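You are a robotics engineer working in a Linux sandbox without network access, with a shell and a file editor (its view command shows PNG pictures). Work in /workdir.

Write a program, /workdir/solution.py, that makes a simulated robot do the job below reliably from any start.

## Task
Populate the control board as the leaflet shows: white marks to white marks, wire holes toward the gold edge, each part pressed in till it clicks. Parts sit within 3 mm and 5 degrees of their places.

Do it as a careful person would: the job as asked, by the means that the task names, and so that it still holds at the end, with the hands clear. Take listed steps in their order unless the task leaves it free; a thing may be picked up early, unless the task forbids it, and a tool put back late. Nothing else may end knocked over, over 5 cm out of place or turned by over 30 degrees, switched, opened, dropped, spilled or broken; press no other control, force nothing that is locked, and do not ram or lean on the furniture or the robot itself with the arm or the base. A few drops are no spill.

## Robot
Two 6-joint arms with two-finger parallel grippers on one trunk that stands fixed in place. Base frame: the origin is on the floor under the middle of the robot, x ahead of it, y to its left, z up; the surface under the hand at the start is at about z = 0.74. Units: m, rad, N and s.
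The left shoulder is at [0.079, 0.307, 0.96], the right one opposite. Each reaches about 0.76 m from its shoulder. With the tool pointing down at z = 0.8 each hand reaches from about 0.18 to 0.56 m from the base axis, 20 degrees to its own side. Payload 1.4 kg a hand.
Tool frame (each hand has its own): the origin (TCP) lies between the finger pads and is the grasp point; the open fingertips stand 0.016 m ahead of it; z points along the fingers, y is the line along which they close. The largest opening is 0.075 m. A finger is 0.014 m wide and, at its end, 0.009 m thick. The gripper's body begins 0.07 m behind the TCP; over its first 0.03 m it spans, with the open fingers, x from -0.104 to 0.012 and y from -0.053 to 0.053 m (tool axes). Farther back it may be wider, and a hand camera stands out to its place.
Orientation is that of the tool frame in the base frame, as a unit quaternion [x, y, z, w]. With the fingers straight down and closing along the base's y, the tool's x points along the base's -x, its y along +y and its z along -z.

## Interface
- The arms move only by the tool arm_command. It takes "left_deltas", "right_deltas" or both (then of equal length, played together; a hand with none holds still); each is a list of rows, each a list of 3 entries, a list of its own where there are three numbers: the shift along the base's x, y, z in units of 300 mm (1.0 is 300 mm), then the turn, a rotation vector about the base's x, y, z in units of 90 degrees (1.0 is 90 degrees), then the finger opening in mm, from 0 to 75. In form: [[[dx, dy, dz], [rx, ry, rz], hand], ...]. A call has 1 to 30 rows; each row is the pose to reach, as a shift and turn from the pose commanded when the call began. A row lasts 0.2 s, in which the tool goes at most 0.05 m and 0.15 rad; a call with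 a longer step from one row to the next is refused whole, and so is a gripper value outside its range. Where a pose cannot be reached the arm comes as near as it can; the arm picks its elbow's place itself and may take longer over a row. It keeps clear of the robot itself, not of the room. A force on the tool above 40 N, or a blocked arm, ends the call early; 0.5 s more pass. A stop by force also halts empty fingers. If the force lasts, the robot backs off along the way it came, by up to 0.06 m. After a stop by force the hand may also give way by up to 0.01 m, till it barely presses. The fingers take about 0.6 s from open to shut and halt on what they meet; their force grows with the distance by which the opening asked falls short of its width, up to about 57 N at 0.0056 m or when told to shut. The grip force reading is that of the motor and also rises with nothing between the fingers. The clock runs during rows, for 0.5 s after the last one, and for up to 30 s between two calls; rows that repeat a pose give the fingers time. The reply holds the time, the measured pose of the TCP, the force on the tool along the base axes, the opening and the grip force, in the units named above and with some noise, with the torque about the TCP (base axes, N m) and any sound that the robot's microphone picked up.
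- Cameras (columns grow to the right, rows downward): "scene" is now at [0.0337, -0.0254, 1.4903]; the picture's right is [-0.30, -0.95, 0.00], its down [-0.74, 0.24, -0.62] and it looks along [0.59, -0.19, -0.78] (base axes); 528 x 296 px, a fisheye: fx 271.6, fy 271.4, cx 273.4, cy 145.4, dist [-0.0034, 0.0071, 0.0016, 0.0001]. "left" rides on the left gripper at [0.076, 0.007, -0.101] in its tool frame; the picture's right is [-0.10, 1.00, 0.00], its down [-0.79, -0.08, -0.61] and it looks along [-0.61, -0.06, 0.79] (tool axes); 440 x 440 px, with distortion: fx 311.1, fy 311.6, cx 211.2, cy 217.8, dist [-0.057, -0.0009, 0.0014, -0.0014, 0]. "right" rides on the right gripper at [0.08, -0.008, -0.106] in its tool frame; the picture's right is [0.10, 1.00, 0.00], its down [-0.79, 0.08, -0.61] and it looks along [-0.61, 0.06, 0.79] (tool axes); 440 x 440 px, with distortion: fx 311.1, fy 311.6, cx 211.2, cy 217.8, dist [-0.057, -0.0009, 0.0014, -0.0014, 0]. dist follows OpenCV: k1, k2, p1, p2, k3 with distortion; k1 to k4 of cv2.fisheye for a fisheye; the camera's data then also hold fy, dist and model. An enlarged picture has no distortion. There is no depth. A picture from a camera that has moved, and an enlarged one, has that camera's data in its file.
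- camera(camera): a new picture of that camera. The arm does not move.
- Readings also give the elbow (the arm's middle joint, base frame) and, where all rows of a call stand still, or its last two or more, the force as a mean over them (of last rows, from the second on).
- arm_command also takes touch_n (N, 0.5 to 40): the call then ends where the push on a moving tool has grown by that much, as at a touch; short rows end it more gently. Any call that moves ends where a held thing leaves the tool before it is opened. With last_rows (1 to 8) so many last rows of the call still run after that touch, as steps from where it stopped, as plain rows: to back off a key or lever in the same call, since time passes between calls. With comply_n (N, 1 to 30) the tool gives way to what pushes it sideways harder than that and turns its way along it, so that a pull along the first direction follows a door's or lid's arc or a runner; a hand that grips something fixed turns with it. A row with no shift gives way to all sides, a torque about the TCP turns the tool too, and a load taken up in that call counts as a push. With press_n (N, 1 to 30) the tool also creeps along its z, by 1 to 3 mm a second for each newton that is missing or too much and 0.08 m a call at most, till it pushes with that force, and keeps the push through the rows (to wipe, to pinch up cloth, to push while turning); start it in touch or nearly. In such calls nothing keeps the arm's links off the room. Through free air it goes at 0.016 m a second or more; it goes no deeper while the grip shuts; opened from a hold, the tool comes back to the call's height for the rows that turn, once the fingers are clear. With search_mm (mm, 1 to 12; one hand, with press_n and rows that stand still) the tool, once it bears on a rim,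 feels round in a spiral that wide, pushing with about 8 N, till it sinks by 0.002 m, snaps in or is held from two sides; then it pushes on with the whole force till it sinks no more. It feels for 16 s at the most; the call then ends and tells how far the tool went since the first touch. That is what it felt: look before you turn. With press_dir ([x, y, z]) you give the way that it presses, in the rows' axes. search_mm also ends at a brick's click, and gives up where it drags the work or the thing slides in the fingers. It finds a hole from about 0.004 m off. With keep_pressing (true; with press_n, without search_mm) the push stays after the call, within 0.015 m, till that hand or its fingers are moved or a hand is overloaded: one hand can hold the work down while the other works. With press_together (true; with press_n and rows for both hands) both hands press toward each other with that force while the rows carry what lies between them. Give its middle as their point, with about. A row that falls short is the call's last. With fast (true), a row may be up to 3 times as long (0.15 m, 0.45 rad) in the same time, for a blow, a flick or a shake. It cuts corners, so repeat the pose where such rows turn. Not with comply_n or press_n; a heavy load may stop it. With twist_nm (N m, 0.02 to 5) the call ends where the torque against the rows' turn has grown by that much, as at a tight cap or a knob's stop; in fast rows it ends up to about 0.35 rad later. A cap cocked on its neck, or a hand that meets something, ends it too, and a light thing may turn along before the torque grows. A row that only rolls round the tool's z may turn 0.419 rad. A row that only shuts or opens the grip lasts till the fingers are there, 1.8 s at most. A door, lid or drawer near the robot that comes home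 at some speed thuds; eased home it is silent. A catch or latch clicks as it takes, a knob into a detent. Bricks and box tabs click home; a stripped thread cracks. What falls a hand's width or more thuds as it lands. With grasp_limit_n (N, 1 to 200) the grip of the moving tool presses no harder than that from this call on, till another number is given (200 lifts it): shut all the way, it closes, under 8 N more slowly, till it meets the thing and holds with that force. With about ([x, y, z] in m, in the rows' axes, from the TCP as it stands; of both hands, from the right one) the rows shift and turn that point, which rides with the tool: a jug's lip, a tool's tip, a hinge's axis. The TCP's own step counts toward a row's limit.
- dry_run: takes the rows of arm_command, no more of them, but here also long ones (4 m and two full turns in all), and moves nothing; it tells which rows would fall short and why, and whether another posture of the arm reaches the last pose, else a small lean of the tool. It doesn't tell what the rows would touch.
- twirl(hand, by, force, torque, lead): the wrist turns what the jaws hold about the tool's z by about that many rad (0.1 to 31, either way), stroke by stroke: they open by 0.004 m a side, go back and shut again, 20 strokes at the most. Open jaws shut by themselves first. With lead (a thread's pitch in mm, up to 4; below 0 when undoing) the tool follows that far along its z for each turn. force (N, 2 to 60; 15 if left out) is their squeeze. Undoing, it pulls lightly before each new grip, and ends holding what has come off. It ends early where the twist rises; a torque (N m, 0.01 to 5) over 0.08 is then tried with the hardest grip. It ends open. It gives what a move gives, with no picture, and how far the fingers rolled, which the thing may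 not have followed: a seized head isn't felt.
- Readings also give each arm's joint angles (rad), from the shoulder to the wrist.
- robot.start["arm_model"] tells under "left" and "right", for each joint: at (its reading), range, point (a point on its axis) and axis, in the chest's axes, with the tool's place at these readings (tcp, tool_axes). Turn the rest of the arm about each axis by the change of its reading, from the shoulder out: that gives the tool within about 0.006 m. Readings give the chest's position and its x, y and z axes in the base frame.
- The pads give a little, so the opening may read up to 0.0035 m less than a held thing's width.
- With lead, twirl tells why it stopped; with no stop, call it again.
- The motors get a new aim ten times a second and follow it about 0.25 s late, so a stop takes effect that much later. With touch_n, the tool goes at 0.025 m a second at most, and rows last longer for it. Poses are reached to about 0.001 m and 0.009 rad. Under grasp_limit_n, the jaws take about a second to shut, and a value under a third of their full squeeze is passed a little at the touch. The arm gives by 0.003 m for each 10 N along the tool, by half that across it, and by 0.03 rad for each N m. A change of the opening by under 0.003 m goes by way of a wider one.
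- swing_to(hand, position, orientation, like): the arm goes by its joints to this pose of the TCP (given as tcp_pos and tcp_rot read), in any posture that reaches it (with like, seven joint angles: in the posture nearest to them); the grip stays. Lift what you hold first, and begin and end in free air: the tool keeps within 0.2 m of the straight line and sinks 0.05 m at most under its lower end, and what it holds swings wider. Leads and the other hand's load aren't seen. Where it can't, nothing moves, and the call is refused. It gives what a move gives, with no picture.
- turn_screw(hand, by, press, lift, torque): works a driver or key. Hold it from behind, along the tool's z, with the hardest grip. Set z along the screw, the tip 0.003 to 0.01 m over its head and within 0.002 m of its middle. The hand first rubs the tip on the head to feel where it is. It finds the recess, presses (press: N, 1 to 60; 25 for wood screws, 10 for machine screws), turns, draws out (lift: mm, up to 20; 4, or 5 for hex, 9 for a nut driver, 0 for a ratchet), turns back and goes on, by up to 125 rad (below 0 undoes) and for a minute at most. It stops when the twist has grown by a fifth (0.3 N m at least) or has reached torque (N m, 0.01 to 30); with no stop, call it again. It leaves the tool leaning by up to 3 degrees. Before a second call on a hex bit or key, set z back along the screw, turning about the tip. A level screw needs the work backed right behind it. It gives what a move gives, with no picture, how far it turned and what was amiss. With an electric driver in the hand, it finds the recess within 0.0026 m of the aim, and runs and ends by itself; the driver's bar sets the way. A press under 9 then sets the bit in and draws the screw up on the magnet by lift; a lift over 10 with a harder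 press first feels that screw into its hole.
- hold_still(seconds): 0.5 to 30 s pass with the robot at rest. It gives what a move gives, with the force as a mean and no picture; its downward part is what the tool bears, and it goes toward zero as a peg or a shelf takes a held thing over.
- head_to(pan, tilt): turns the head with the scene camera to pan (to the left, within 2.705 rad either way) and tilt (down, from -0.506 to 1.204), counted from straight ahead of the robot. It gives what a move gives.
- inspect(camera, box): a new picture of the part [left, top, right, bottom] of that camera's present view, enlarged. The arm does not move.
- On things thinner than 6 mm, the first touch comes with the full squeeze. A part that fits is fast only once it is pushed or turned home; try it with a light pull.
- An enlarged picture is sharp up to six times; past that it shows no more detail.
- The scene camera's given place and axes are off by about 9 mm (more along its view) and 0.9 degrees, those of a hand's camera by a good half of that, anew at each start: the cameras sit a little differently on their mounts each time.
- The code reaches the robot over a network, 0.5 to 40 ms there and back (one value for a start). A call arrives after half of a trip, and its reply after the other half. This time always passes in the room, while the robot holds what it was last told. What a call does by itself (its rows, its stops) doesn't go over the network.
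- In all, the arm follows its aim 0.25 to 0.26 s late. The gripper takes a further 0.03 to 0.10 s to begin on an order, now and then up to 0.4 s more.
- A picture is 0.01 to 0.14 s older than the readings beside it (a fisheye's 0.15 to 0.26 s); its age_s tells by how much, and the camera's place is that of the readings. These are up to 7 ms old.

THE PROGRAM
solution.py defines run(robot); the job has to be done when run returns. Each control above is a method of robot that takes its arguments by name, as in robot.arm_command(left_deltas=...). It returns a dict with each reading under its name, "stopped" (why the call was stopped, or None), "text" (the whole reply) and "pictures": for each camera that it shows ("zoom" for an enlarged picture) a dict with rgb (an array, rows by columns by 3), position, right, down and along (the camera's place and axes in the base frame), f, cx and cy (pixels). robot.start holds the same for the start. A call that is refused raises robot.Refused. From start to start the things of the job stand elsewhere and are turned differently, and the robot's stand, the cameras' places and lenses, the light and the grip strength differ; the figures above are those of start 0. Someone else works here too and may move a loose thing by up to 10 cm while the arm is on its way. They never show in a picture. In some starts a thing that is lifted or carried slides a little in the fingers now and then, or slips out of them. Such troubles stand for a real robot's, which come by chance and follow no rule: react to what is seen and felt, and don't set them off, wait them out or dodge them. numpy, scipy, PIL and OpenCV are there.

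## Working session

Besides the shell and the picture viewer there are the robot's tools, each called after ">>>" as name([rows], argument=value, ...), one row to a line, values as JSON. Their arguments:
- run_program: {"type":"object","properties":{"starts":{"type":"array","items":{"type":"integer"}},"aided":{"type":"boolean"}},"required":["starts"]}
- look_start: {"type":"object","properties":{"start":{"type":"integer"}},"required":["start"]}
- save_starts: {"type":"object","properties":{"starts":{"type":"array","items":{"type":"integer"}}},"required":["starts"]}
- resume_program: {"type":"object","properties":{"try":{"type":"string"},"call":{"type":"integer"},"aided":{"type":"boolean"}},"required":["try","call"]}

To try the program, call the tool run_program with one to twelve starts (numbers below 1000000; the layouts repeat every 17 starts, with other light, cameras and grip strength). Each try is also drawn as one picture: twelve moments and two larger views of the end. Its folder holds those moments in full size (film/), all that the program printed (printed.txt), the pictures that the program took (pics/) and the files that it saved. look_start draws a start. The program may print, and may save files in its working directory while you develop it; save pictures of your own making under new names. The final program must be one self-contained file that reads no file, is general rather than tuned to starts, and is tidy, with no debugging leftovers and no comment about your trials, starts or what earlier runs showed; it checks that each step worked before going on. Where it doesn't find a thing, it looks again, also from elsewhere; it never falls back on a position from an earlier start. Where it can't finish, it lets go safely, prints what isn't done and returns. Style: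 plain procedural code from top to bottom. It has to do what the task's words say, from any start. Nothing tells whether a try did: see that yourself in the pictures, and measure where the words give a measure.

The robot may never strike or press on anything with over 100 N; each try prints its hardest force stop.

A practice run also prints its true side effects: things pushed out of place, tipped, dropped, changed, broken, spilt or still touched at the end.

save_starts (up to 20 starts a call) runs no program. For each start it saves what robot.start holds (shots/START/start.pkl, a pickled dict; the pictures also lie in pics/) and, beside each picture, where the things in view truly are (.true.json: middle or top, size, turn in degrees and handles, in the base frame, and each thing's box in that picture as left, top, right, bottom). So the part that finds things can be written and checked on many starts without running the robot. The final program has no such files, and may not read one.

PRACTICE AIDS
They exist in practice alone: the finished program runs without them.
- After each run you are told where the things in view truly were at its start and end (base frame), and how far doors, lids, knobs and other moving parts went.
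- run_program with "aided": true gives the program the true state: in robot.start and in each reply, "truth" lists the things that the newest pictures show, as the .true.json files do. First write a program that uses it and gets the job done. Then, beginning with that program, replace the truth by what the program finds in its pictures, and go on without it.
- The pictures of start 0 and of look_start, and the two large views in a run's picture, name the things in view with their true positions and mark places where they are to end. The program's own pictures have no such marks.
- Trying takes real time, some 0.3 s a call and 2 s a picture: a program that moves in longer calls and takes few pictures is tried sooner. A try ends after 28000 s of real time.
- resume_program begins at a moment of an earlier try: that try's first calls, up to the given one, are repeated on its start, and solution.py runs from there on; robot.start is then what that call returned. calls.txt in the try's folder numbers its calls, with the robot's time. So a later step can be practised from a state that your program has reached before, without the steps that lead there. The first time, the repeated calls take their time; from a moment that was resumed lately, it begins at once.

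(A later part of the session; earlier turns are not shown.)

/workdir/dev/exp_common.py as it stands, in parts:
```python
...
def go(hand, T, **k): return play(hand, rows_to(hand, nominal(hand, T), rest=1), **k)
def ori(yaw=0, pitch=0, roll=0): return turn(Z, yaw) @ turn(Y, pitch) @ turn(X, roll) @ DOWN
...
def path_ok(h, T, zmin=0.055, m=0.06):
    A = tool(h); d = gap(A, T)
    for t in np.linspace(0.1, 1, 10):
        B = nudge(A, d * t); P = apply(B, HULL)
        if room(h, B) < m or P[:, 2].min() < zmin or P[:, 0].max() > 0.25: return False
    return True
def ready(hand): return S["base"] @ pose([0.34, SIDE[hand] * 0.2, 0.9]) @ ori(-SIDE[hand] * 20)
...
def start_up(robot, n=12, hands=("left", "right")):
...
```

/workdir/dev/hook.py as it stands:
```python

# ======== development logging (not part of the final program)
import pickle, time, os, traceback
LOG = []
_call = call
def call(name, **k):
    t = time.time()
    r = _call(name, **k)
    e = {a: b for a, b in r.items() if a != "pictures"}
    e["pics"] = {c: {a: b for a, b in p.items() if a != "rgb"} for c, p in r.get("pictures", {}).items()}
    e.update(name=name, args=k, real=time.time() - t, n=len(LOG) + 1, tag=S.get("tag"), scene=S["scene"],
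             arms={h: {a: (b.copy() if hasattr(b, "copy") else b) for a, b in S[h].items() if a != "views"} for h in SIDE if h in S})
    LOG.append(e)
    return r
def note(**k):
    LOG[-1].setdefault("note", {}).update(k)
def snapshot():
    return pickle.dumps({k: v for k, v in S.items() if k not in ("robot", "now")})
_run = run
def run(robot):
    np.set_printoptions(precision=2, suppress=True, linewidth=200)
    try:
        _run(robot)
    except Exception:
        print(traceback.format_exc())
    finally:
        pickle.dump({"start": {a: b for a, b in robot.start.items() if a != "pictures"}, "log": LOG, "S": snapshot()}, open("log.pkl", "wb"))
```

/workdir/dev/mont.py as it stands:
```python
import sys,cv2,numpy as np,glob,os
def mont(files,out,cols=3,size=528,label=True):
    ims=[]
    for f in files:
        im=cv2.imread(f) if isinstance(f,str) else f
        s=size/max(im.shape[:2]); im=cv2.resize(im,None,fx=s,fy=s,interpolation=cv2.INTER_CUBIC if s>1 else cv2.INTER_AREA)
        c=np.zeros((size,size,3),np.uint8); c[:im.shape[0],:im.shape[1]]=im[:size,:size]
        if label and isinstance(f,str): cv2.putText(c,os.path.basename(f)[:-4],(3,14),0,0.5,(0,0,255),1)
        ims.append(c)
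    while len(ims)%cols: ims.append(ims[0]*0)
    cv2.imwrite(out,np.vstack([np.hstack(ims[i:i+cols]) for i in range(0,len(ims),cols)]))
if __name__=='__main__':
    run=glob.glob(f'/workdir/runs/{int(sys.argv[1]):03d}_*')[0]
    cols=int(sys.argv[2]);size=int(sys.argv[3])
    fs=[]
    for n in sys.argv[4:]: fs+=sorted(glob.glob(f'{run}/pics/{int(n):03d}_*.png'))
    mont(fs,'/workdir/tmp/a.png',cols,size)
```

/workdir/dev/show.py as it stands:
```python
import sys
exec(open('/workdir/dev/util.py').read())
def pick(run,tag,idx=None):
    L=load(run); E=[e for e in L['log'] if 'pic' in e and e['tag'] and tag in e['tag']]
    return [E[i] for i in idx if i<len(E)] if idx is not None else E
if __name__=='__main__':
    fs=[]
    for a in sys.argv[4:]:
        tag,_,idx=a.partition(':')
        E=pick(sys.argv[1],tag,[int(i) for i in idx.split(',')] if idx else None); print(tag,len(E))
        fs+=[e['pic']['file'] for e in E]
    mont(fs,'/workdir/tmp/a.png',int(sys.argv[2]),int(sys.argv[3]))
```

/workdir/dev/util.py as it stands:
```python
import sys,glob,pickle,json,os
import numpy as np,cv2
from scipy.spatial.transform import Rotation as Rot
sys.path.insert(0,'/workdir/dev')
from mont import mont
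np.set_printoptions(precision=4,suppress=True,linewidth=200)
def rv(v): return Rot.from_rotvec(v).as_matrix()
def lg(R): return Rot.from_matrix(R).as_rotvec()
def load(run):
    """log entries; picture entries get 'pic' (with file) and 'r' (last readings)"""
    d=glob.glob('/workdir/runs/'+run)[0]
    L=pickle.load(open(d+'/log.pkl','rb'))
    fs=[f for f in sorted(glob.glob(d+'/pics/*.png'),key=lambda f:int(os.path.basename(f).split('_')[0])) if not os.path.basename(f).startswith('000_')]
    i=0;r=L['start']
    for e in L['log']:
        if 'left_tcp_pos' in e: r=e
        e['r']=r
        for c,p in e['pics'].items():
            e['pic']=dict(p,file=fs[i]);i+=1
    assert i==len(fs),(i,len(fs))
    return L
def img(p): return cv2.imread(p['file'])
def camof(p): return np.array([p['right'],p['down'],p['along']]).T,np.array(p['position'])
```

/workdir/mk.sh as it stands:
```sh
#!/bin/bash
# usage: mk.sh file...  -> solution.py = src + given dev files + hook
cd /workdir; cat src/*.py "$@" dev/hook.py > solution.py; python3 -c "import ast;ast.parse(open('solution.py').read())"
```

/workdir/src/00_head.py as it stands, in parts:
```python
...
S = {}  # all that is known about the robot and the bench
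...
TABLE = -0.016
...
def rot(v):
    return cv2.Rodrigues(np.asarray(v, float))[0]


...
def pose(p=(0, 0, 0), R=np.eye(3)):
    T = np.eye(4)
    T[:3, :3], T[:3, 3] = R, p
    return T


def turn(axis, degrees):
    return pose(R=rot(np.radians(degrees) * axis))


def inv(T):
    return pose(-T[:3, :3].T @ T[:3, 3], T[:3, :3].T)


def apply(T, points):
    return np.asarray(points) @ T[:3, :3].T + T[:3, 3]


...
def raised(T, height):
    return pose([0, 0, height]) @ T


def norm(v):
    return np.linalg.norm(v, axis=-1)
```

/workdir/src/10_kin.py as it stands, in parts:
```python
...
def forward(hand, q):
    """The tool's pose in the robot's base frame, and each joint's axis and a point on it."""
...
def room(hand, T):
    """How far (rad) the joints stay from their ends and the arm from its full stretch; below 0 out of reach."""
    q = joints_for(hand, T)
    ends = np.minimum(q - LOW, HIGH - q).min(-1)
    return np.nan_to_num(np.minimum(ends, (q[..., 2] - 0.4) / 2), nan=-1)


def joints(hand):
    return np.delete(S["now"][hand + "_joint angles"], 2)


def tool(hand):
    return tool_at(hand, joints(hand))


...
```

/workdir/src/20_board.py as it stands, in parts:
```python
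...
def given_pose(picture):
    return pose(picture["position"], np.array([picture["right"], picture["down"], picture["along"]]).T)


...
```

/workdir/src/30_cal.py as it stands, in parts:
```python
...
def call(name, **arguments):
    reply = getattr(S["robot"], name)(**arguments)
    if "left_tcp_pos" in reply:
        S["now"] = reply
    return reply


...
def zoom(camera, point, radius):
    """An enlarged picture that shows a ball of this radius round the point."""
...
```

View /workdir/tmp/a.png

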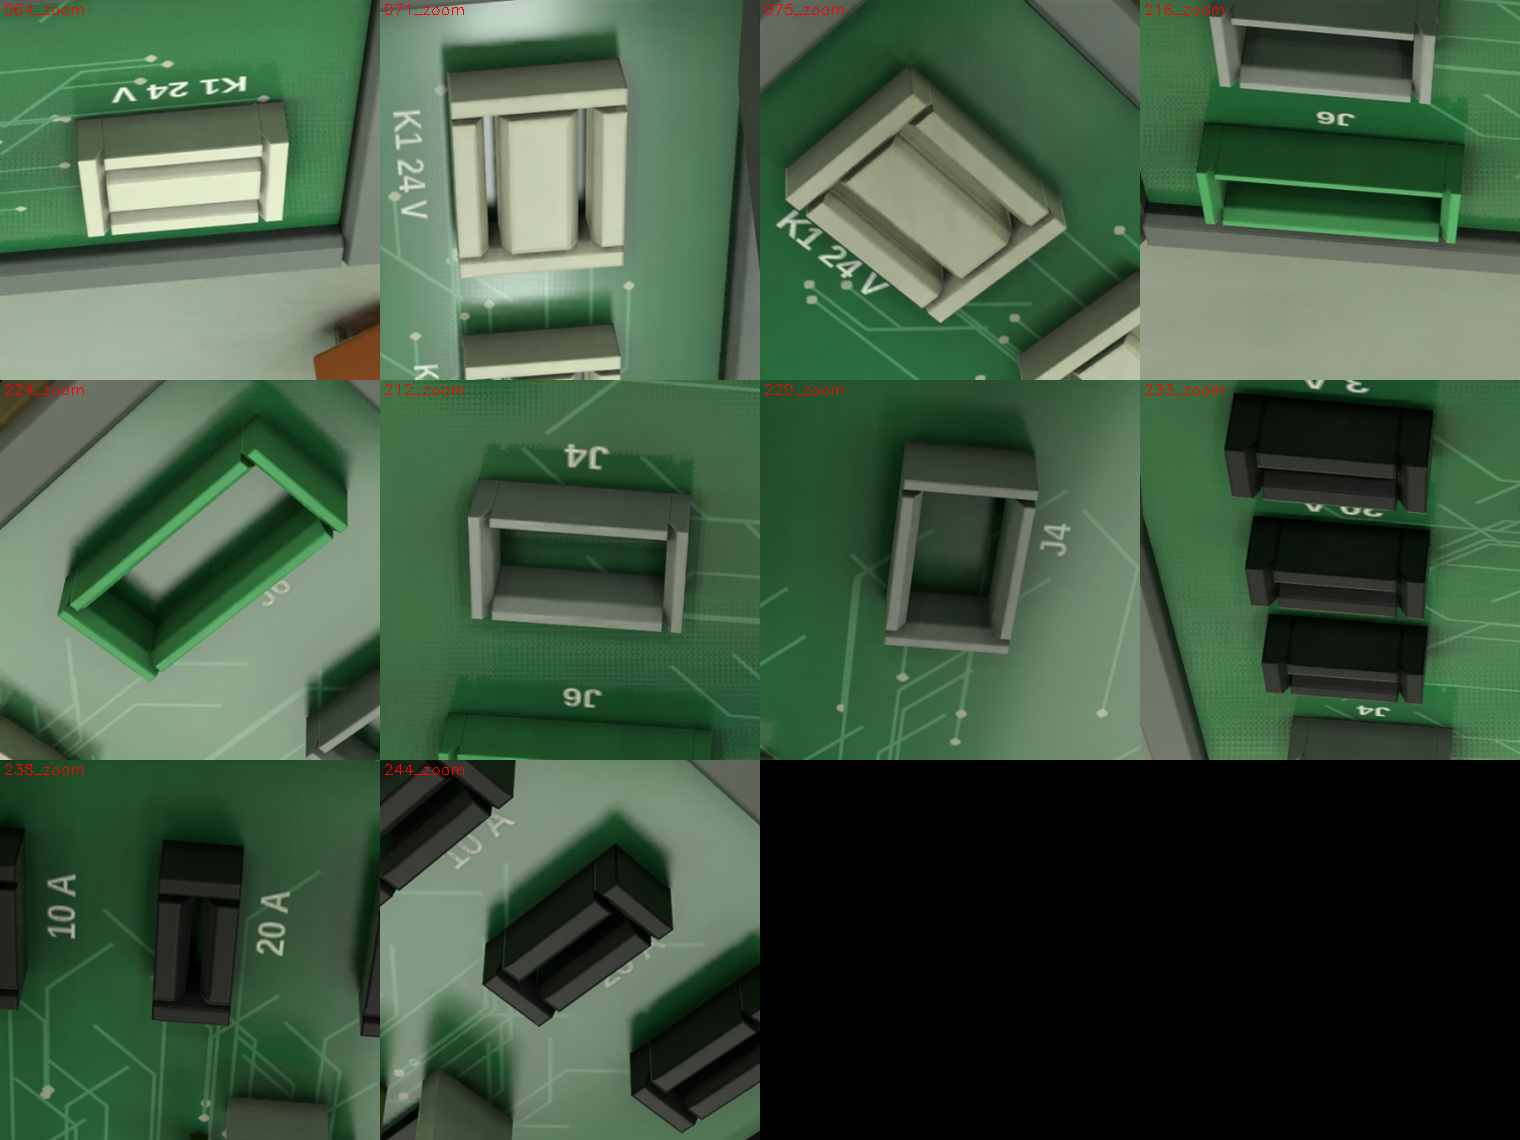

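```bash
cd /workdir; python3 dev/show.py 010_start0 4 380 U1:0,2,3 U2:1 C1:0,1,2,3 C3:0,1 P1:0,2
```

```text
U1 3
U2 1
C1 4
C3 2
P1 2
```

View /workdir/tmp/a.png

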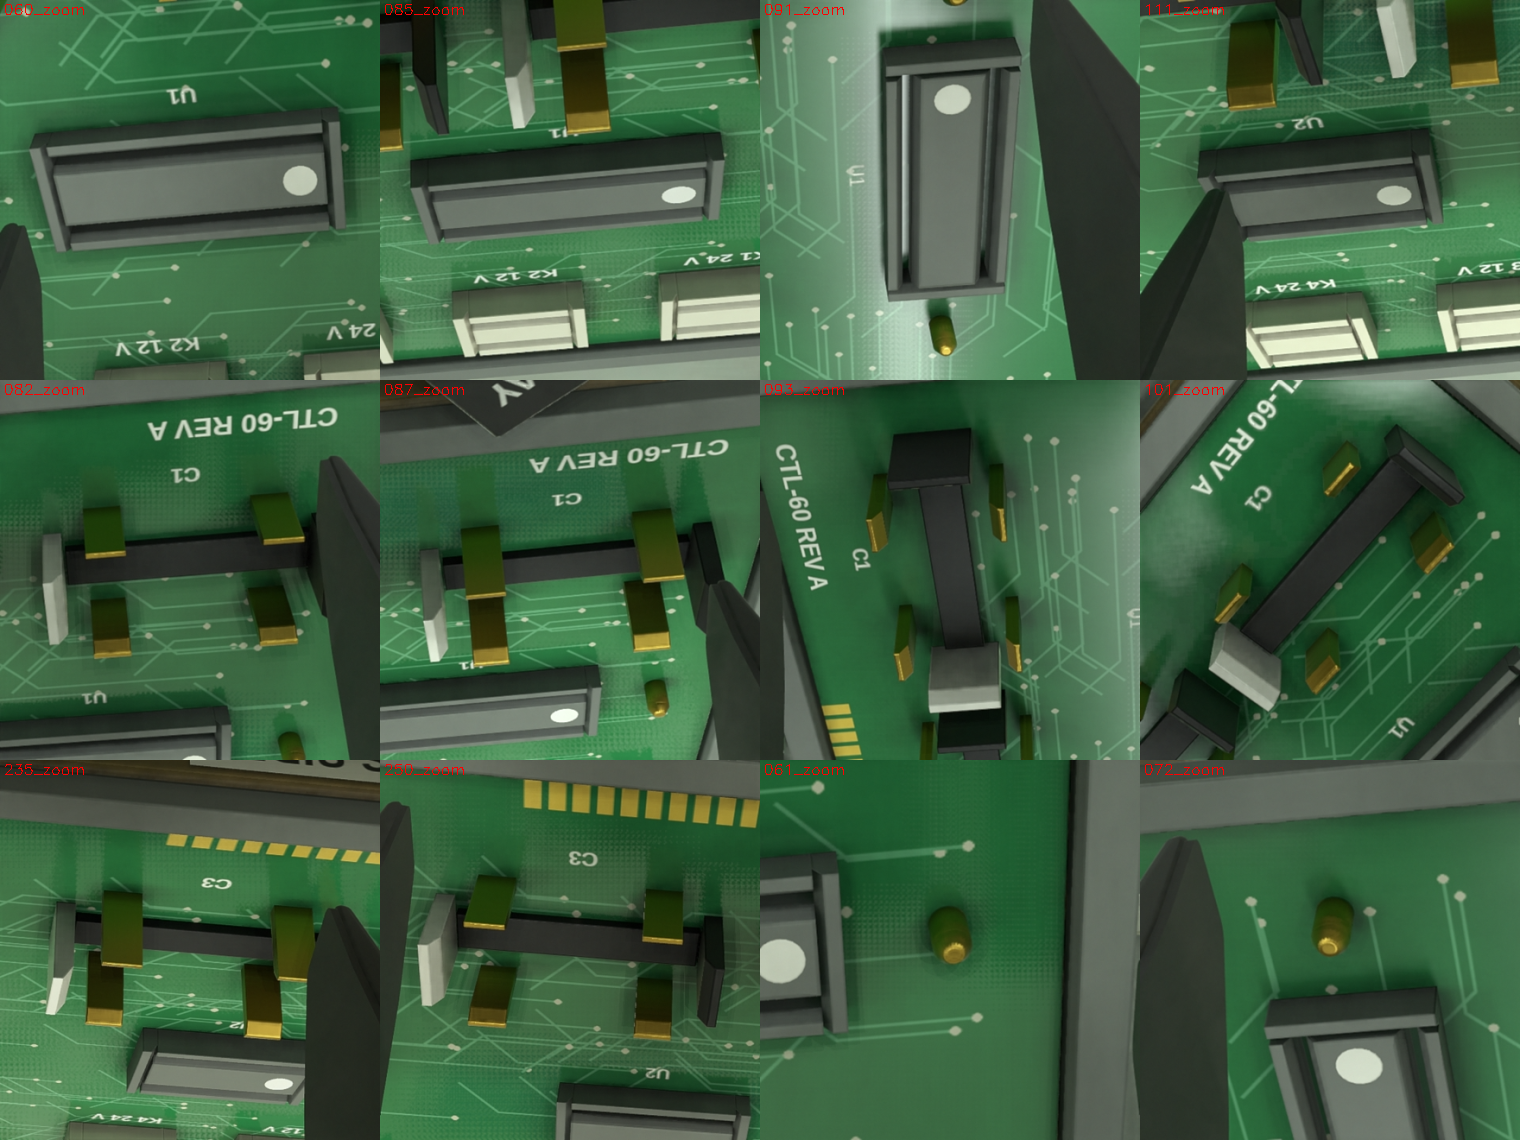

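```bash
cd /workdir; python3 dev/show.py 010_start0 5 310 "long chip:0,1,2" "short chip:1,2" "black plug:0,1,2" "orange plug:1,2" display:0,1,2 spacer:0,1  "red plug:0,1,2" "yellow plug:0,1"
```

```text
long chip 3
short chip 2
black plug 3
orange plug 2
display 3
spacer 2
red plug 3
yellow plug 2
```

View /workdir/tmp/a.png

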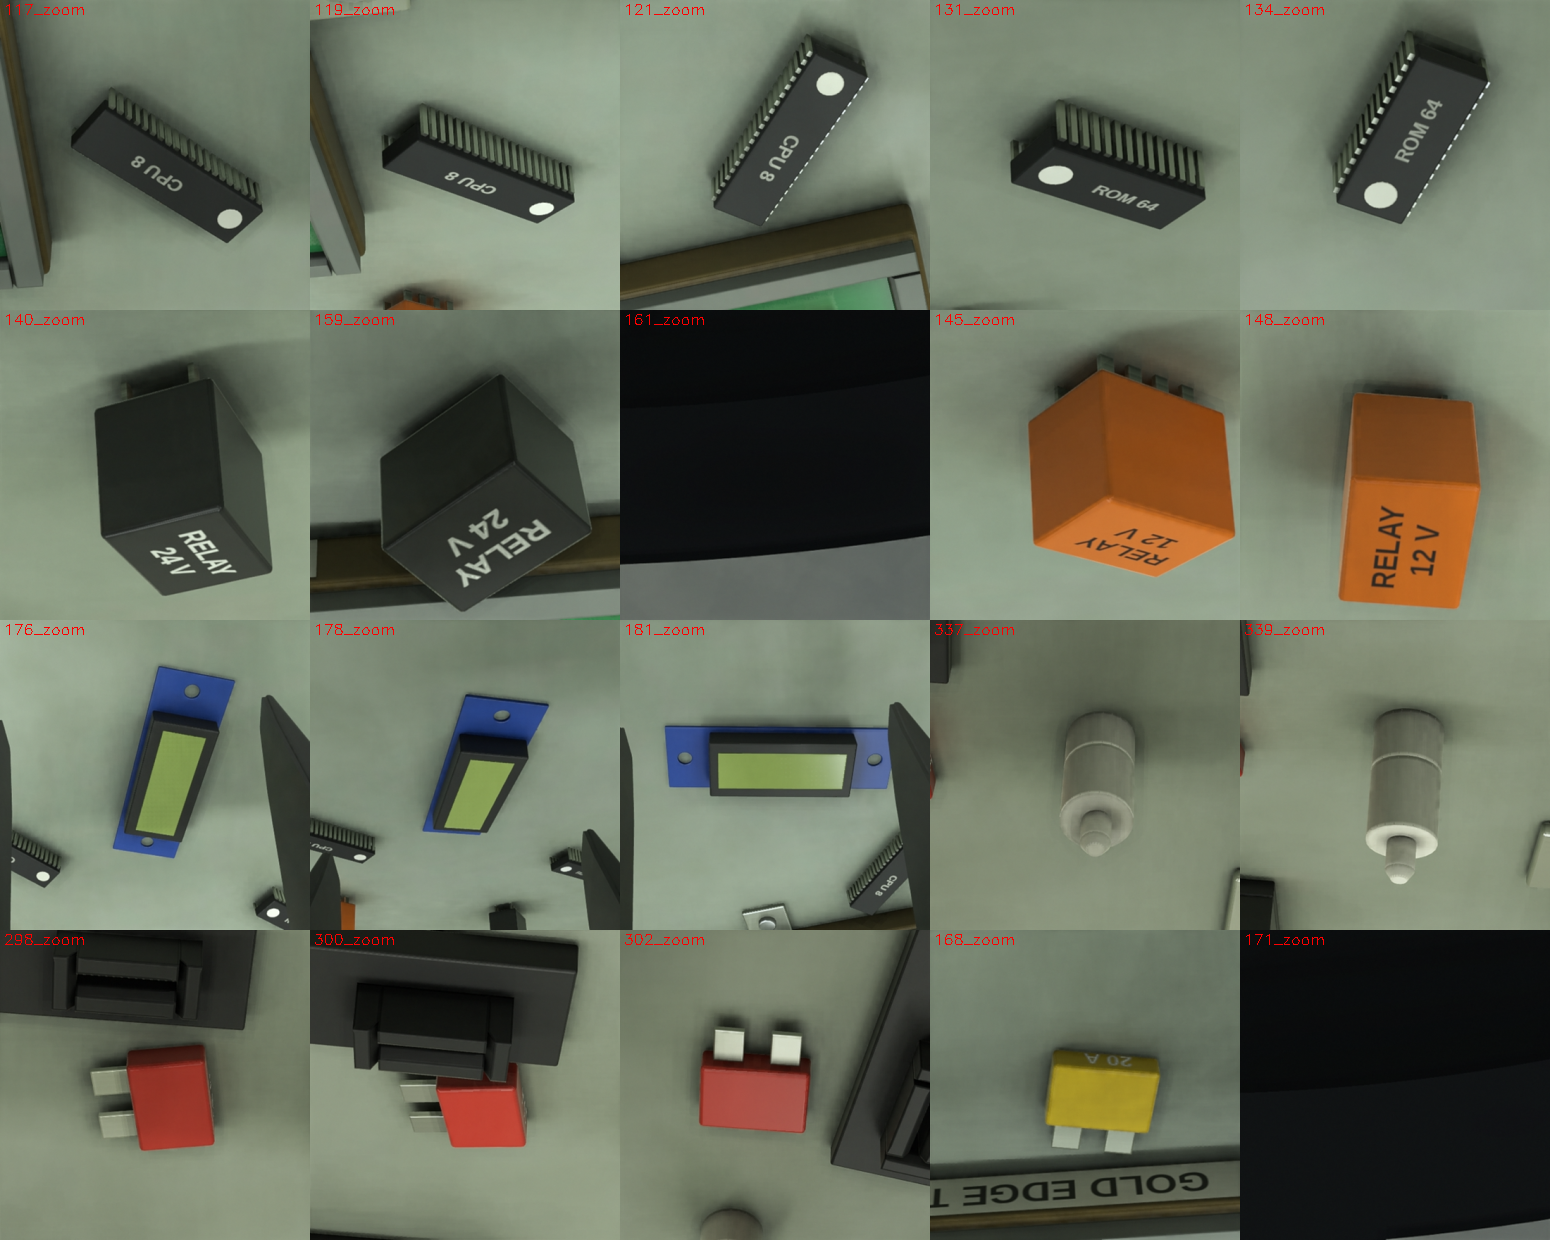

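```bash
cd /workdir; python3 dev/show.py 010_start0 5 310 "green term:0,1,2,3" "grey term:0,1,2" "capacitor:0,1,2" "fingers:0,1,3,5,7,9,11,12,19,23"
```

```text
green term 4
grey term 3
capacitor 3
fingers 10
```

View /workdir/tmp/a.png

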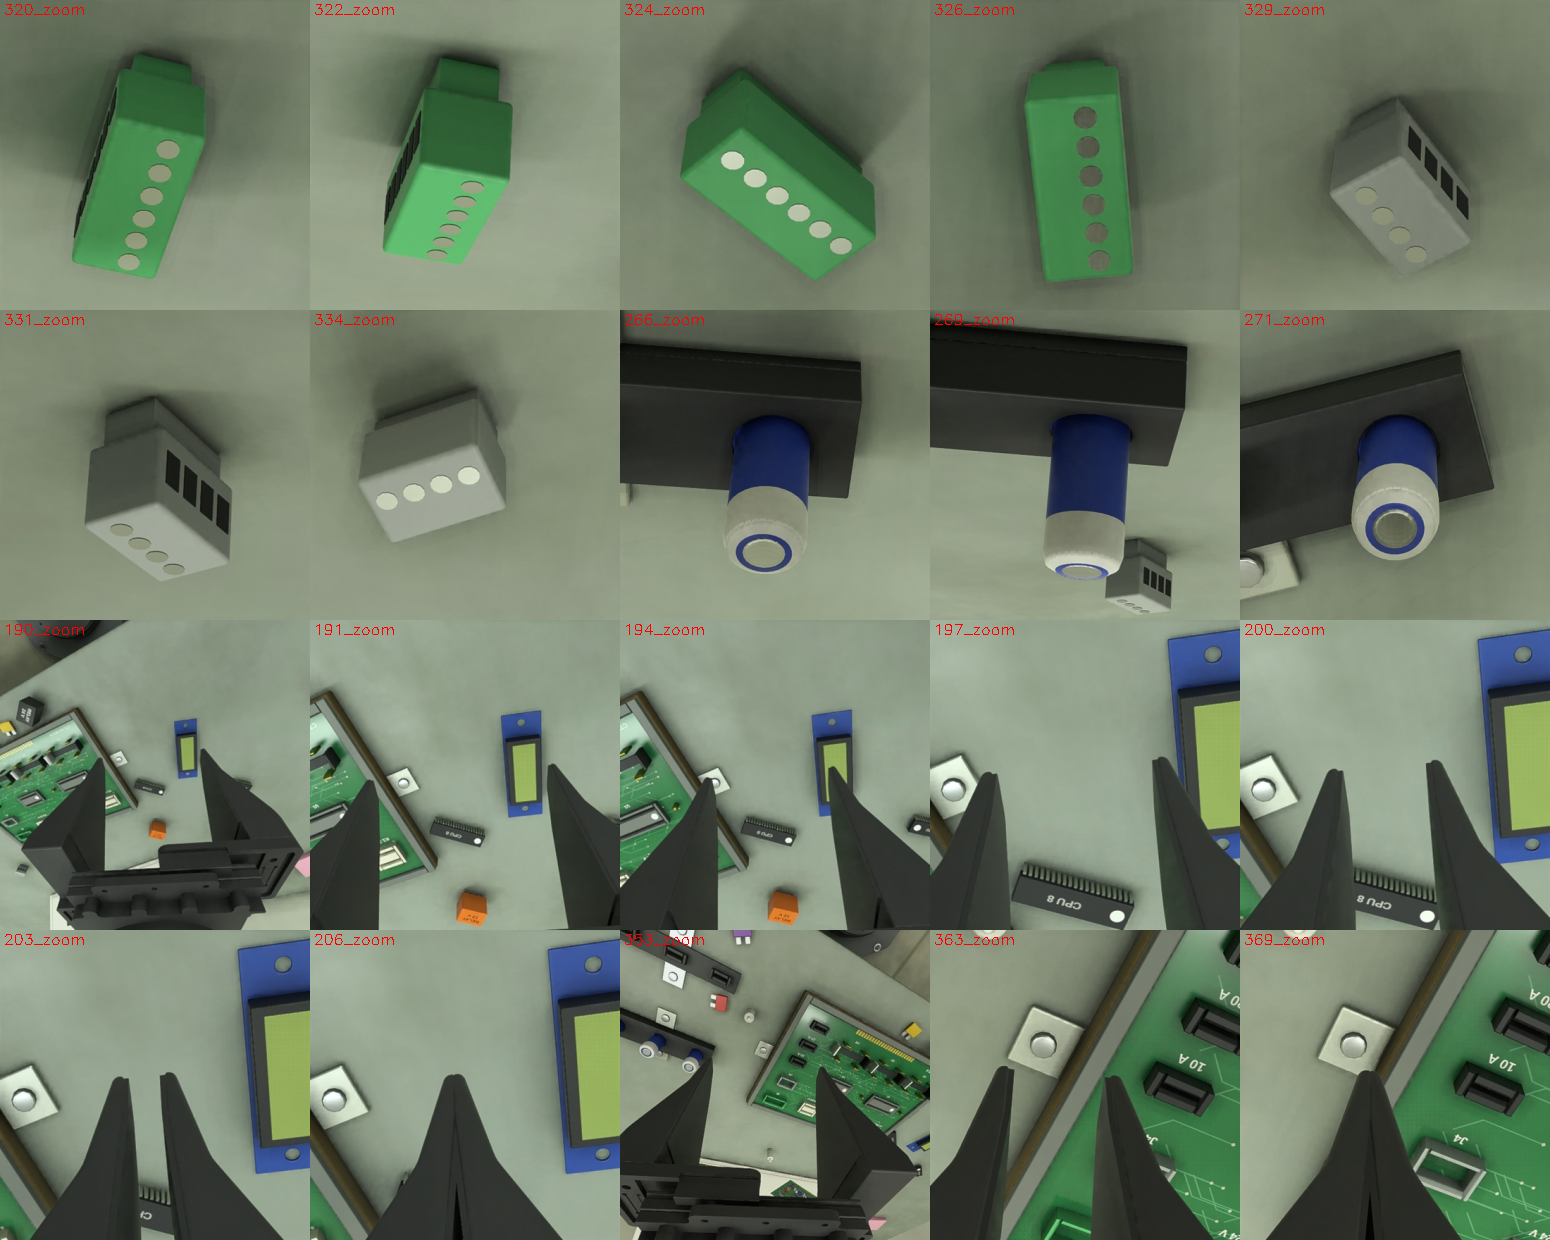

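```bash
cd /workdir; cat > dev/truths.py <<'E'
exec(open('/workdir/dev/util.py').read())
OUT={}
for s in range(17):
    L=load(('005' if s<9 else '006')+'_start%d'%s); T={}
    for e in [L['start']]+L['log']:
        for t in e.get('truth',[]): T[t['name'],tuple(t['centre'])]=t
    for f in glob.glob(f'/workdir/shots/{s}/pics/*.true.json'):
        for t in json.load(open(f))['things']: T[t['name'],tuple(t['centre'])]=t
    c=sorted([t['centre'] for t in T.values() if 'capac' in t['name']],key=lambda c:-c[1])[0]
    b=(round(c[0]-0.04,3),round(c[1]+0.23,3))
    OUT[s]=dict(board=b,things=[t for t in T.values() if 'board' not in t['name']])
    print(s,b,len(OUT[s]['things']),' '.join('%s%s(%d,%d)'%(t['name'][0],t['name'].split()[-1][0],t['centre'][0]*100,t['centre'][1]*100) for t in OUT[s]['things'] if 'capac' not in t['name']))
pickle.dump(OUT,open('/workdir/tmp/layouts.pkl','wb'))
E
python3 dev/truths.py
```

```text
0 (0.39, -0.03) 17 lc(45,13) sc(51,27) br(59,23) or(39,42) or(55,11) br(27,5) rf(35,-25) yf(27,0) pf(27,-25) gp(37,-43) gp(55,-23) ws(35,-21) dm(42,21) ws(59,-6)
1 (0.44, 0.07) 17 lc(53,37) sc(45,24) br(40,30) or(46,31) or(50,22) br(55,43) yf(31,5) pf(34,-39) gp(62,-22) gp(60,-14) ws(48,37) ws(60,2) dm(60,23) rf(68,-23)
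2 (0.39, 0.02) 17 lc(55,24) sc(26,44) br(41,38) or(27,27) or(66,22) br(30,36) rf(35,-16) yf(28,-16) gp(54,-13) gp(44,-37) ws(57,-21) ws(52,8) dm(38,27) pf(56,0)
3 (0.44, 0.02) 17 lc(34,22) sc(34,39) br(66,13) or(52,28) or(58,12) br(60,-4) rf(41,-41) yf(42,-17) pf(34,-42) gp(64,-22) ws(65,-15) ws(51,-16) dm(55,43) gp(51,-36)
4 (0.44, 0.07) 17 lc(45,28) sc(51,37) br(41,39) or(50,27) or(34,25) rf(49,-35) yf(43,-12) pf(64,-10) gp(31,0) gp(32,-33) ws(54,-11) ws(39,31) dm(62,16) br(66,40)
5 (0.39, 0.07) 16 lc(33,31) sc(28,28) br(45,25) or(47,33) or(37,26) br(42,39) rf(61,-19) yf(29,-31) pf(25,-17) gp(26,-10) gp(56,-7) ws(37,-13) ws(52,-11)
6 (0.34, 0.12) 17 lc(42,45) sc(26,42) br(24,32) or(53,50) br(54,22) rf(22,-6) yf(20,0) pf(24,-20) gp(53,0) gp(21,-24) ws(39,-6) ws(42,-25) dm(47,35) or(63,35)
7 (0.44, -0.03) 17 lc(45,32) sc(53,28) or(32,1) or(63,-12) br(39,22) yf(42,-23) pf(57,-10) gp(57,-33) dm(60,3) br(44,18) rf(62,-22) gp(59,-15) ws(58,-18) ws(62,-31)
8 (0.49, 0.12) 17 lc(65,11) sc(40,34) br(41,41) or(46,45) br(51,35) pf(62,5) gp(47,-21) gp(49,-26) ws(55,-6) ws(37,-5) dm(54,41) or(59,51) rf(58,-11) yf(62,-24)
9 (0.49, -0.03) 17 lc(38,15) sc(39,25) br(66,5) or(54,34) or(54,19) br(45,23) rf(49,-23) yf(45,-29) pf(41,-43) gp(37,-20) gp(62,-19) ws(58,15) ws(51,14) dm(62,24)
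10 (0.44, 0.07) 17 lc(42,36) sc(35,44) br(54,36) or(32,14) or(57,6) br(46,31) rf(33,-24) yf(54,-16) gp(34,-31) ws(55,-8) ws(59,-4) dm(57,21) gp(64,-7) pf(55,-29)
11 (0.34, 0.02) 16 lc(26,20) sc(28,27) br(34,37) or(31,43) or(57,26) br(33,30) rf(43,-36) yf(48,-1) pf(53,-7) gp(22,-17) gp(53,-24) ws(54,7) ws(38,21)
12 (0.34, -0.08) 16 lc(51,8) sc(42,17) br(44,33) or(58,24) or(42,24) br(35,20) rf(23,-27) yf(39,-25) pf(26,-46) gp(47,-43) gp(22,-43) ws(46,-27) ws(48,-20)
13 (0.39, 0.12) 16 lc(32,31) sc(31,43) br(45,48) or(57,29) or(56,17) br(27,29) rf(60,-17) yf(50,14) pf(58,6) gp(48,-5) gp(37,-12) ws(56,11) ws(25,-1)
14 (0.39, -0.08) 16 lc(42,34) sc(43,12) br(28,19) or(32,9) or(40,24) br(27,-1) rf(51,-24) yf(61,-8) pf(56,-43) gp(47,-27) gp(55,-8) ws(26,9) ws(43,-24)
15 (0.44, -0.03) 17 lc(58,35) sc(60,12) br(39,45) or(55,25) or(34,34) br(31,10) gp(67,-10) gp(30,-34) ws(48,14) dm(41,26) yf(62,-14) rf(56,-28) pf(62,-24) ws(56,-32)
16 (0.44, -0.03) 16 lc(51,38) sc(39,30) br(63,5) or(39,15) or(40,22) br(41,36) rf(64,-37) yf(60,0) pf(48,-40) gp(64,-17) gp(57,-20) ws(53,-21) ws(56,6)
```

```bash
cd /workdir; cat > dev/exp4.py <<'E'
def resync(h): S[h]["aim"] = forward(h, joints(h))[0]
def touch(h, T, low):
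    go(h, raised(T, low + 0.04)); go(h, raised(T, low + 0.012))
    A = S[h]["aim"]
    r = call("arm_command", **{h + "_deltas": [[[0, 0, -0.004 * i / 0.3], [0, 0, 0], S[h]["opening"]] for i in range(1, 14)]}, touch_n=5)
    resync(h)
    B = tool(h); note(T=B)
    print(S["tag"], "%.1f" % ((B[2, 3] - TABLE) * 1e3), "up in tool", B[2, :3], np.array(r[h + "_ft_force"]), np.array(r[h + "_ft_torque"]), r["stopped"])
    go(h, raised(T, low + 0.05))
def run(robot):
    start_up(robot, n=10, hands=("right",))
    h = "right"
    eye = S["scene"][:3, 3]
    P = apply(S["base"], [0.36, -0.16, 1.0])
    v = (P - eye) / norm(P - eye)
    go(h, ready(h))
    # side views
    for o in (20,):
        S[h]["opening"] = o
        for name, ax in (("x", 0), ("y", 1)):
            best = None
            for a in range(0, 360, 10):
                for s in (1, -1):
                    u = np.cross(v, Y); u /= norm(u); z = rot(v * np.radians(a)) @ u
                    R = np.c_[s * v, np.cross(z, s * v), z] if ax == 0 else np.c_[np.cross(s * v, z), s * v, z]
                    T = pose(P, R)
                    if path_ok(h, T, 0.1) and (best is None or room(h, T) > best[0]): best = room(h, T), T
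            if best is None: print("none", name); continue
            go(h, best[1])
            S["tag"] = "side" + name
            for back, rad in ((0, 0.03), (0.05, 0.08), (0.09, 0.16)):
                w = zoom("scene", apply(tool(h), [0, 0, -back]), rad); note(T=inv(tool(h)) @ S["scene"] @ inv(given_pose(S["now"]["pictures"]["scene"]) if False else np.eye(4)), tool=tool(h), given=w["given"])
            S["tag"] = None
            go(h, ready(h))
    P = apply(S["base"], [0.44, -0.43, 0.74])
    go(h, pose(P + [0, 0, 0.1]) @ ori(0))
    for o in (0, 20):
        S[h]["opening"] = o
        for t in (0, 10, 20, 30, 40, 45, 50, 55, 60):
            S["tag"] = "cam %d %d" % (o, t)
            touch(h, pose(P + [0.03, 0, 0]) @ ori(0, -t), 0.016 + max(0, t - 44) * 0.0024)
    go(h, pose(P + [0, 0, 0.1]) @ ori(0))
    for t in (0, 10, 20, 30, 35, 40, 45, 50):
        S["tag"] = "body %d" % t
        touch(h, pose(P + [0, -0.03, 0]) @ turn(X, -t) @ ori(90), 0.016 + max(0, t - 36) * 0.0024)
    for o in (0, 20):
        S[h]["opening"] = o
        for t in (15, 30, 45, 55):
            S["tag"] = "side %d %d" % (o, t)
            touch(h, pose(P + [0, -0.03, 0]) @ turn(X, -t) @ ori(0), 0.026 + max(0, t - 40) * 0.001)
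E
./mk.sh dev/exp_common.py dev/exp4.py
```

```text
(no output)
```

>>> run_program(starts=[6])

```text
start 6: the program ran to its end; ended at 303 s after 177 calls; force stops 0; side effects: none; picture: runs/011_start6/film.png
truly, at the start (base frame, m): long chip middle [0.429, 0.459, 0.745], turned -145.0 degrees; short chip middle [0.261, 0.429, 0.745], turned -34.0 degrees; round blue capacitor middle [0.38, -0.11, 0.767], turned -144.0 degrees; round blue capacitor middle [0.38, -0.16, 0.767], turned -144.0 degrees; round blue capacitor middle [0.38, -0.21, 0.767], turned -144.0 degrees; black plug-in relay middle [0.244, 0.322, 0.755], turned -75.0 degrees; orange plug-in relay middle [0.537, 0.508, 0.755], turned 77.0 degrees; black plug-in relay middle [0.545, 0.228, 0.755], turned 7.0 degrees; red plug-in fuse middle [0.223, -0.067, 0.743], turned -164.0 degrees; yellow plug-in fuse middle [0.205, 0.006, 0.743], turned 100.0 degrees; purple plug-in fuse middle [0.247, -0.202, 0.743], turned -61.0 degrees; green terminal plug middle [0.536, -0.001, 0.751], turned -86.0 degrees; grey terminal plug middle [0.218, -0.245, 0.751], turned -81.0 degrees; white spacer middle [0.392, -0.065, 0.754], turned -77.0 degrees; white spacer middle [0.421, -0.25, 0.754], turned 81.0 degrees; display module middle [0.478, 0.359, 0.745], turned -102.0 degrees
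truly, at the end (base frame, m): long chip middle [0.429, 0.459, 0.745], turned -145.0 degrees; short chip middle [0.261, 0.429, 0.745], turned -34.0 degrees; round blue capacitor middle [0.38, -0.11, 0.767], turned -144.0 degrees; round blue capacitor middle [0.38, -0.16, 0.767], turned -144.0 degrees; round blue capacitor middle [0.38, -0.21, 0.767], turned -144.0 degrees; black plug-in relay middle [0.244, 0.322, 0.755], turned -75.0 degrees; orange plug-in relay middle [0.537, 0.508, 0.755], turned 77.0 degrees; orange plug-in relay middle [0.639, 0.35, 0.755], turned -122.0 degrees; black plug-in relay middle [0.545, 0.228, 0.755], turned 7.0 degrees; red plug-in fuse middle [0.223, -0.067, 0.743], turned -164.0 degrees; yellow plug-in fuse middle [0.205, 0.006, 0.743], turned 100.0 degrees; green terminal plug middle [0.536, -0.001, 0.751], turned -86.0 degrees; grey terminal plug middle [0.218, -0.245, 0.751], turned -81.0 degrees; white spacer middle [0.392, -0.065, 0.754], turned -77.0 degrees; white spacer middle [0.421, -0.25, 0.754], turned 81.0 degrees; display module middle [0.478, 0.359, 0.745], turned -102.0 degrees
 pose now lies on the row's line, as far along as the tool got
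body 45 32.0 up in tool [ 0.7  -0.   -0.71] [0.7 0.3 0.1] [-0.04  0.02 -0.01] stopped in row 8 (right hand): the force on the tool changed by as much as was asked; the commanded pose now lies on the row's line, as far along as the tool got
body 50 41.7 up in tool [ 0.77  0.   -0.64] [-0.8 -0.5 -0.2] [ 0.    0.   -0.03] stopped in row 9 (right hand): the force on the tool changed by as much as was asked; the commanded pose now lies on the row's line, as far along as the tool got
side 0 15 17.0 up in tool [-0.   -0.27 -0.96] [ 0.7 -0.1  0.3] [-0.01  0.   -0.01] stopped in row 11 (right hand): the force on the tool changed by as much as was asked; the commanded pose now lies on the row's line, as far along as the tool got
side 0 30 18.6 up in tool [-0.   -0.5  -0.86] [-1.8  0.3  0.1] [-0.02  0.01  0.01] stopped in row 7 (right hand): the force on the tool changed by as much as was asked; the commanded pose now lies on the row's line, as far along as the tool got
side 0 45 17.3 up in tool [-0.   -0.71 -0.71] [0.3 0.3 0.3] [-0.04  0.02  0.01] stopped in row 10 (right hand): the force on the tool changed by as much as was asked; the commanded pose now lies on the row's line, as far along as the tool got
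side 0 55 16.4 up in tool [-0.   -0.81 -0.58] [-0.1  0.1 -0.1] [ 0.   -0.03  0.01] stopped in row 12 (right hand): the force on the tool changed by as much as was asked; the commanded pose now lies on the row's line, as far along as the tool got
side 20 15 19.8 up in tool [-0.01 -0.27 -0.96] [-1.5  1.6  2.2] [ 0.05 -0.01 -0.03] stopped in row 12 (right hand): the force on the tool changed by as much as was asked; the commanded pose now lies on the row's line, as far along as the tool got
side 20 30 23.4 up in tool [ 0.   -0.5  -0.87] [ 0.1  0.4 -0.9] [0.   0.04 0.03] stopped in row 5 (right hand): the force on the tool changed by as much as was asked; the commanded pose now lies on the row's line, as far along as the tool got
side 20 45 25.2 up in tool [-0.01 -0.71 -0.7 ] [2.2 0.3 1.1] [0.06 0.01 0.01] stopped in row 9 (right hand): the force on the tool changed by as much as was asked; the commanded pose now lies on the row's line, as far along as the tool got
side 20 55 25.4 up in tool [ 0.01 -0.82 -0.57] [1.1 0.4 0.1] [-0.03  0.02  0.01] stopped in row 10 (right hand): the force on the tool changed by as much as was asked; the commanded pose now lies on the row's line, as far along as the tool got
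```

```bash
cd /workdir; grep -v "^!!" runs/011_start6/printed.txt | cut -c1-110 | sed 's/stopped in row.*//' ; grep "^!!" runs/011_start6/printed.txt | grep -v "changed by" | cut -c1-200; python3 dev/show.py 011_start6 3 500 side
```

```text
right [ 0.37  0.36  0.15 -1.27  1.9  -2.6   0.1  -0.29 -0.18] [-4.66  1.61 14.93  1.24 11.78  2.15]
cam 0 0 15.5 up in tool [-0.01 -0.   -1.  ] [ 0.2 -0.1 -0.6] [ 0.    0.05 -0.01] 
cam 0 10 16.1 up in tool [-0.18 -0.01 -0.98] [-0.1  0.4  0. ] [ 0.   -0.01  0.02] 
cam 0 20 16.6 up in tool [-0.34  0.   -0.94] [ 1.8 -0.3 -0.3] [ 0.    0.04 -0.02] 
cam 0 30 15.6 up in tool [-0.5  -0.   -0.86] [ 0.3 -0.2  1.1] [-0.01  0.05  0.  ] 
cam 0 40 15.1 up in tool [-0.64 -0.   -0.77] [ 0.9 -1.   0.5] [-0.02  0.04  0.  ] 
cam 0 45 15.3 up in tool [-0.71 -0.   -0.7 ] [ 1.2  0.7 -0.9] [ 0.01  0.04 -0.03] 
cam 0 50 15.3 up in tool [-0.77  0.   -0.64] [1.6 0.2 0.2] [ 0.    0.03 -0.02] 
cam 0 55 13.7 up in tool [-0.82  0.   -0.58] [-1.   0.   0.3] [-0.04 -0.03 -0.01] 
cam 0 60 24.3 up in tool [-0.86  0.   -0.51] [-0.3 -0.2  0.9] [ 0.    0.08 -0.03] 
cam 20 0 15.8 up in tool [-0.02  0.   -1.  ] [-0.4  0.2  0. ] [-0.03  0.01  0.06] 
cam 20 10 15.6 up in tool [-0.18 -0.01 -0.98] [-0.2  0.1  0.8] [ 0.01  0.01 -0.02] 
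cam 20 20 16.3 up in tool [-0.34 -0.   -0.94] [-0.9  0.2  0.5] [-0.03 -0.01  0.  ] 
cam 20 30 16.5 up in tool [-0.51 -0.01 -0.86] [ 0.9 -1.   1.7] [-0.04  0.01  0.  ] 
cam 20 40 15.8 up in tool [-0.64 -0.   -0.76] [0.4 0.6 0.7] [-0.01  0.05 -0.01] 
cam 20 45 15.1 up in tool [-0.71  0.   -0.71] [ 0.1 -0.2 -0.5] [-0.02 -0.01  0.01] 
cam 20 50 15.2 up in tool [-0.76 -0.   -0.64] [ 0.   0.2 -0.9] [ 0.01 -0.06 -0.02] 
cam 20 55 14.4 up in tool [-0.82  0.   -0.57] [-1.3 -0.1  0.2] [ 0.01  0.02 -0.04] 
cam 20 60 23.6 up in tool [-0.86  0.01 -0.52] [-1.1  0.2  0.8] [-0.06  0.05 -0.04] 
body 0 16.0 up in tool [-0.   -0.01 -1.  ] [-0.3  0.1 -0.3] [ 0.    0.01 -0.05] 
body 10 16.6 up in tool [ 0.17 -0.   -0.98] [1.9 0.  1.6] [ 0.01  0.06 -0.03] 
body 20 17.5 up in tool [ 0.34  0.01 -0.94] [ 0.6 -0.3  0.4] [-0.03  0.01  0.01] 
body 30 19.3 up in tool [ 0.49 -0.01 -0.87] [0.8 0.6 1.7] [0.08 0.03 0.01] 
body 35 22.1 up in tool [ 0.58  0.01 -0.81] [1.2 0.5 0.5] [0.04 0.02 0.03] 
body 40 24.0 up in tool [ 0.64  0.01 -0.77] [-1.2  0.2  0.4] [-0.01  0.03  0.  ] 
body 45 32.0 up in tool [ 0.7  -0.   -0.71] [0.7 0.3 0.1] [-0.04  0.02 -0.01] 
body 50 41.7 up in tool [ 0.77  0.   -0.64] [-0.8 -0.5 -0.2] [ 0.    0.   -0.03] 
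side 0 15 17.0 up in tool [-0.   -0.27 -0.96] [ 0.7 -0.1  0.3] [-0.01  0.   -0.01] 
side 0 30 18.6 up in tool [-0.   -0.5  -0.86] [-1.8  0.3  0.1] [-0.02  0.01  0.01] 
side 0 45 17.3 up in tool [-0.   -0.71 -0.71] [0.3 0.3 0.3] [-0.04  0.02  0.01] 
side 0 55 16.4 up in tool [-0.   -0.81 -0.58] [-0.1  0.1 -0.1] [ 0.   -0.03  0.01] 
side 20 15 19.8 up in tool [-0.01 -0.27 -0.96] [-1.5  1.6  2.2] [ 0.05 -0.01 -0.03] 
side 20 30 23.4 up in tool [ 0.   -0.5  -0.87] [ 0.1  0.4 -0.9] [0.   0.04 0.03] 
side 20 45 25.2 up in tool [-0.01 -0.71 -0.7 ] [2.2 0.3 1.1] [0.06 0.01 0.01] 
side 20 55 25.4 up in tool [ 0.01 -0.82 -0.57] [1.1 0.4 0.1] [-0.03  0.02  0.01] 
side 6
```

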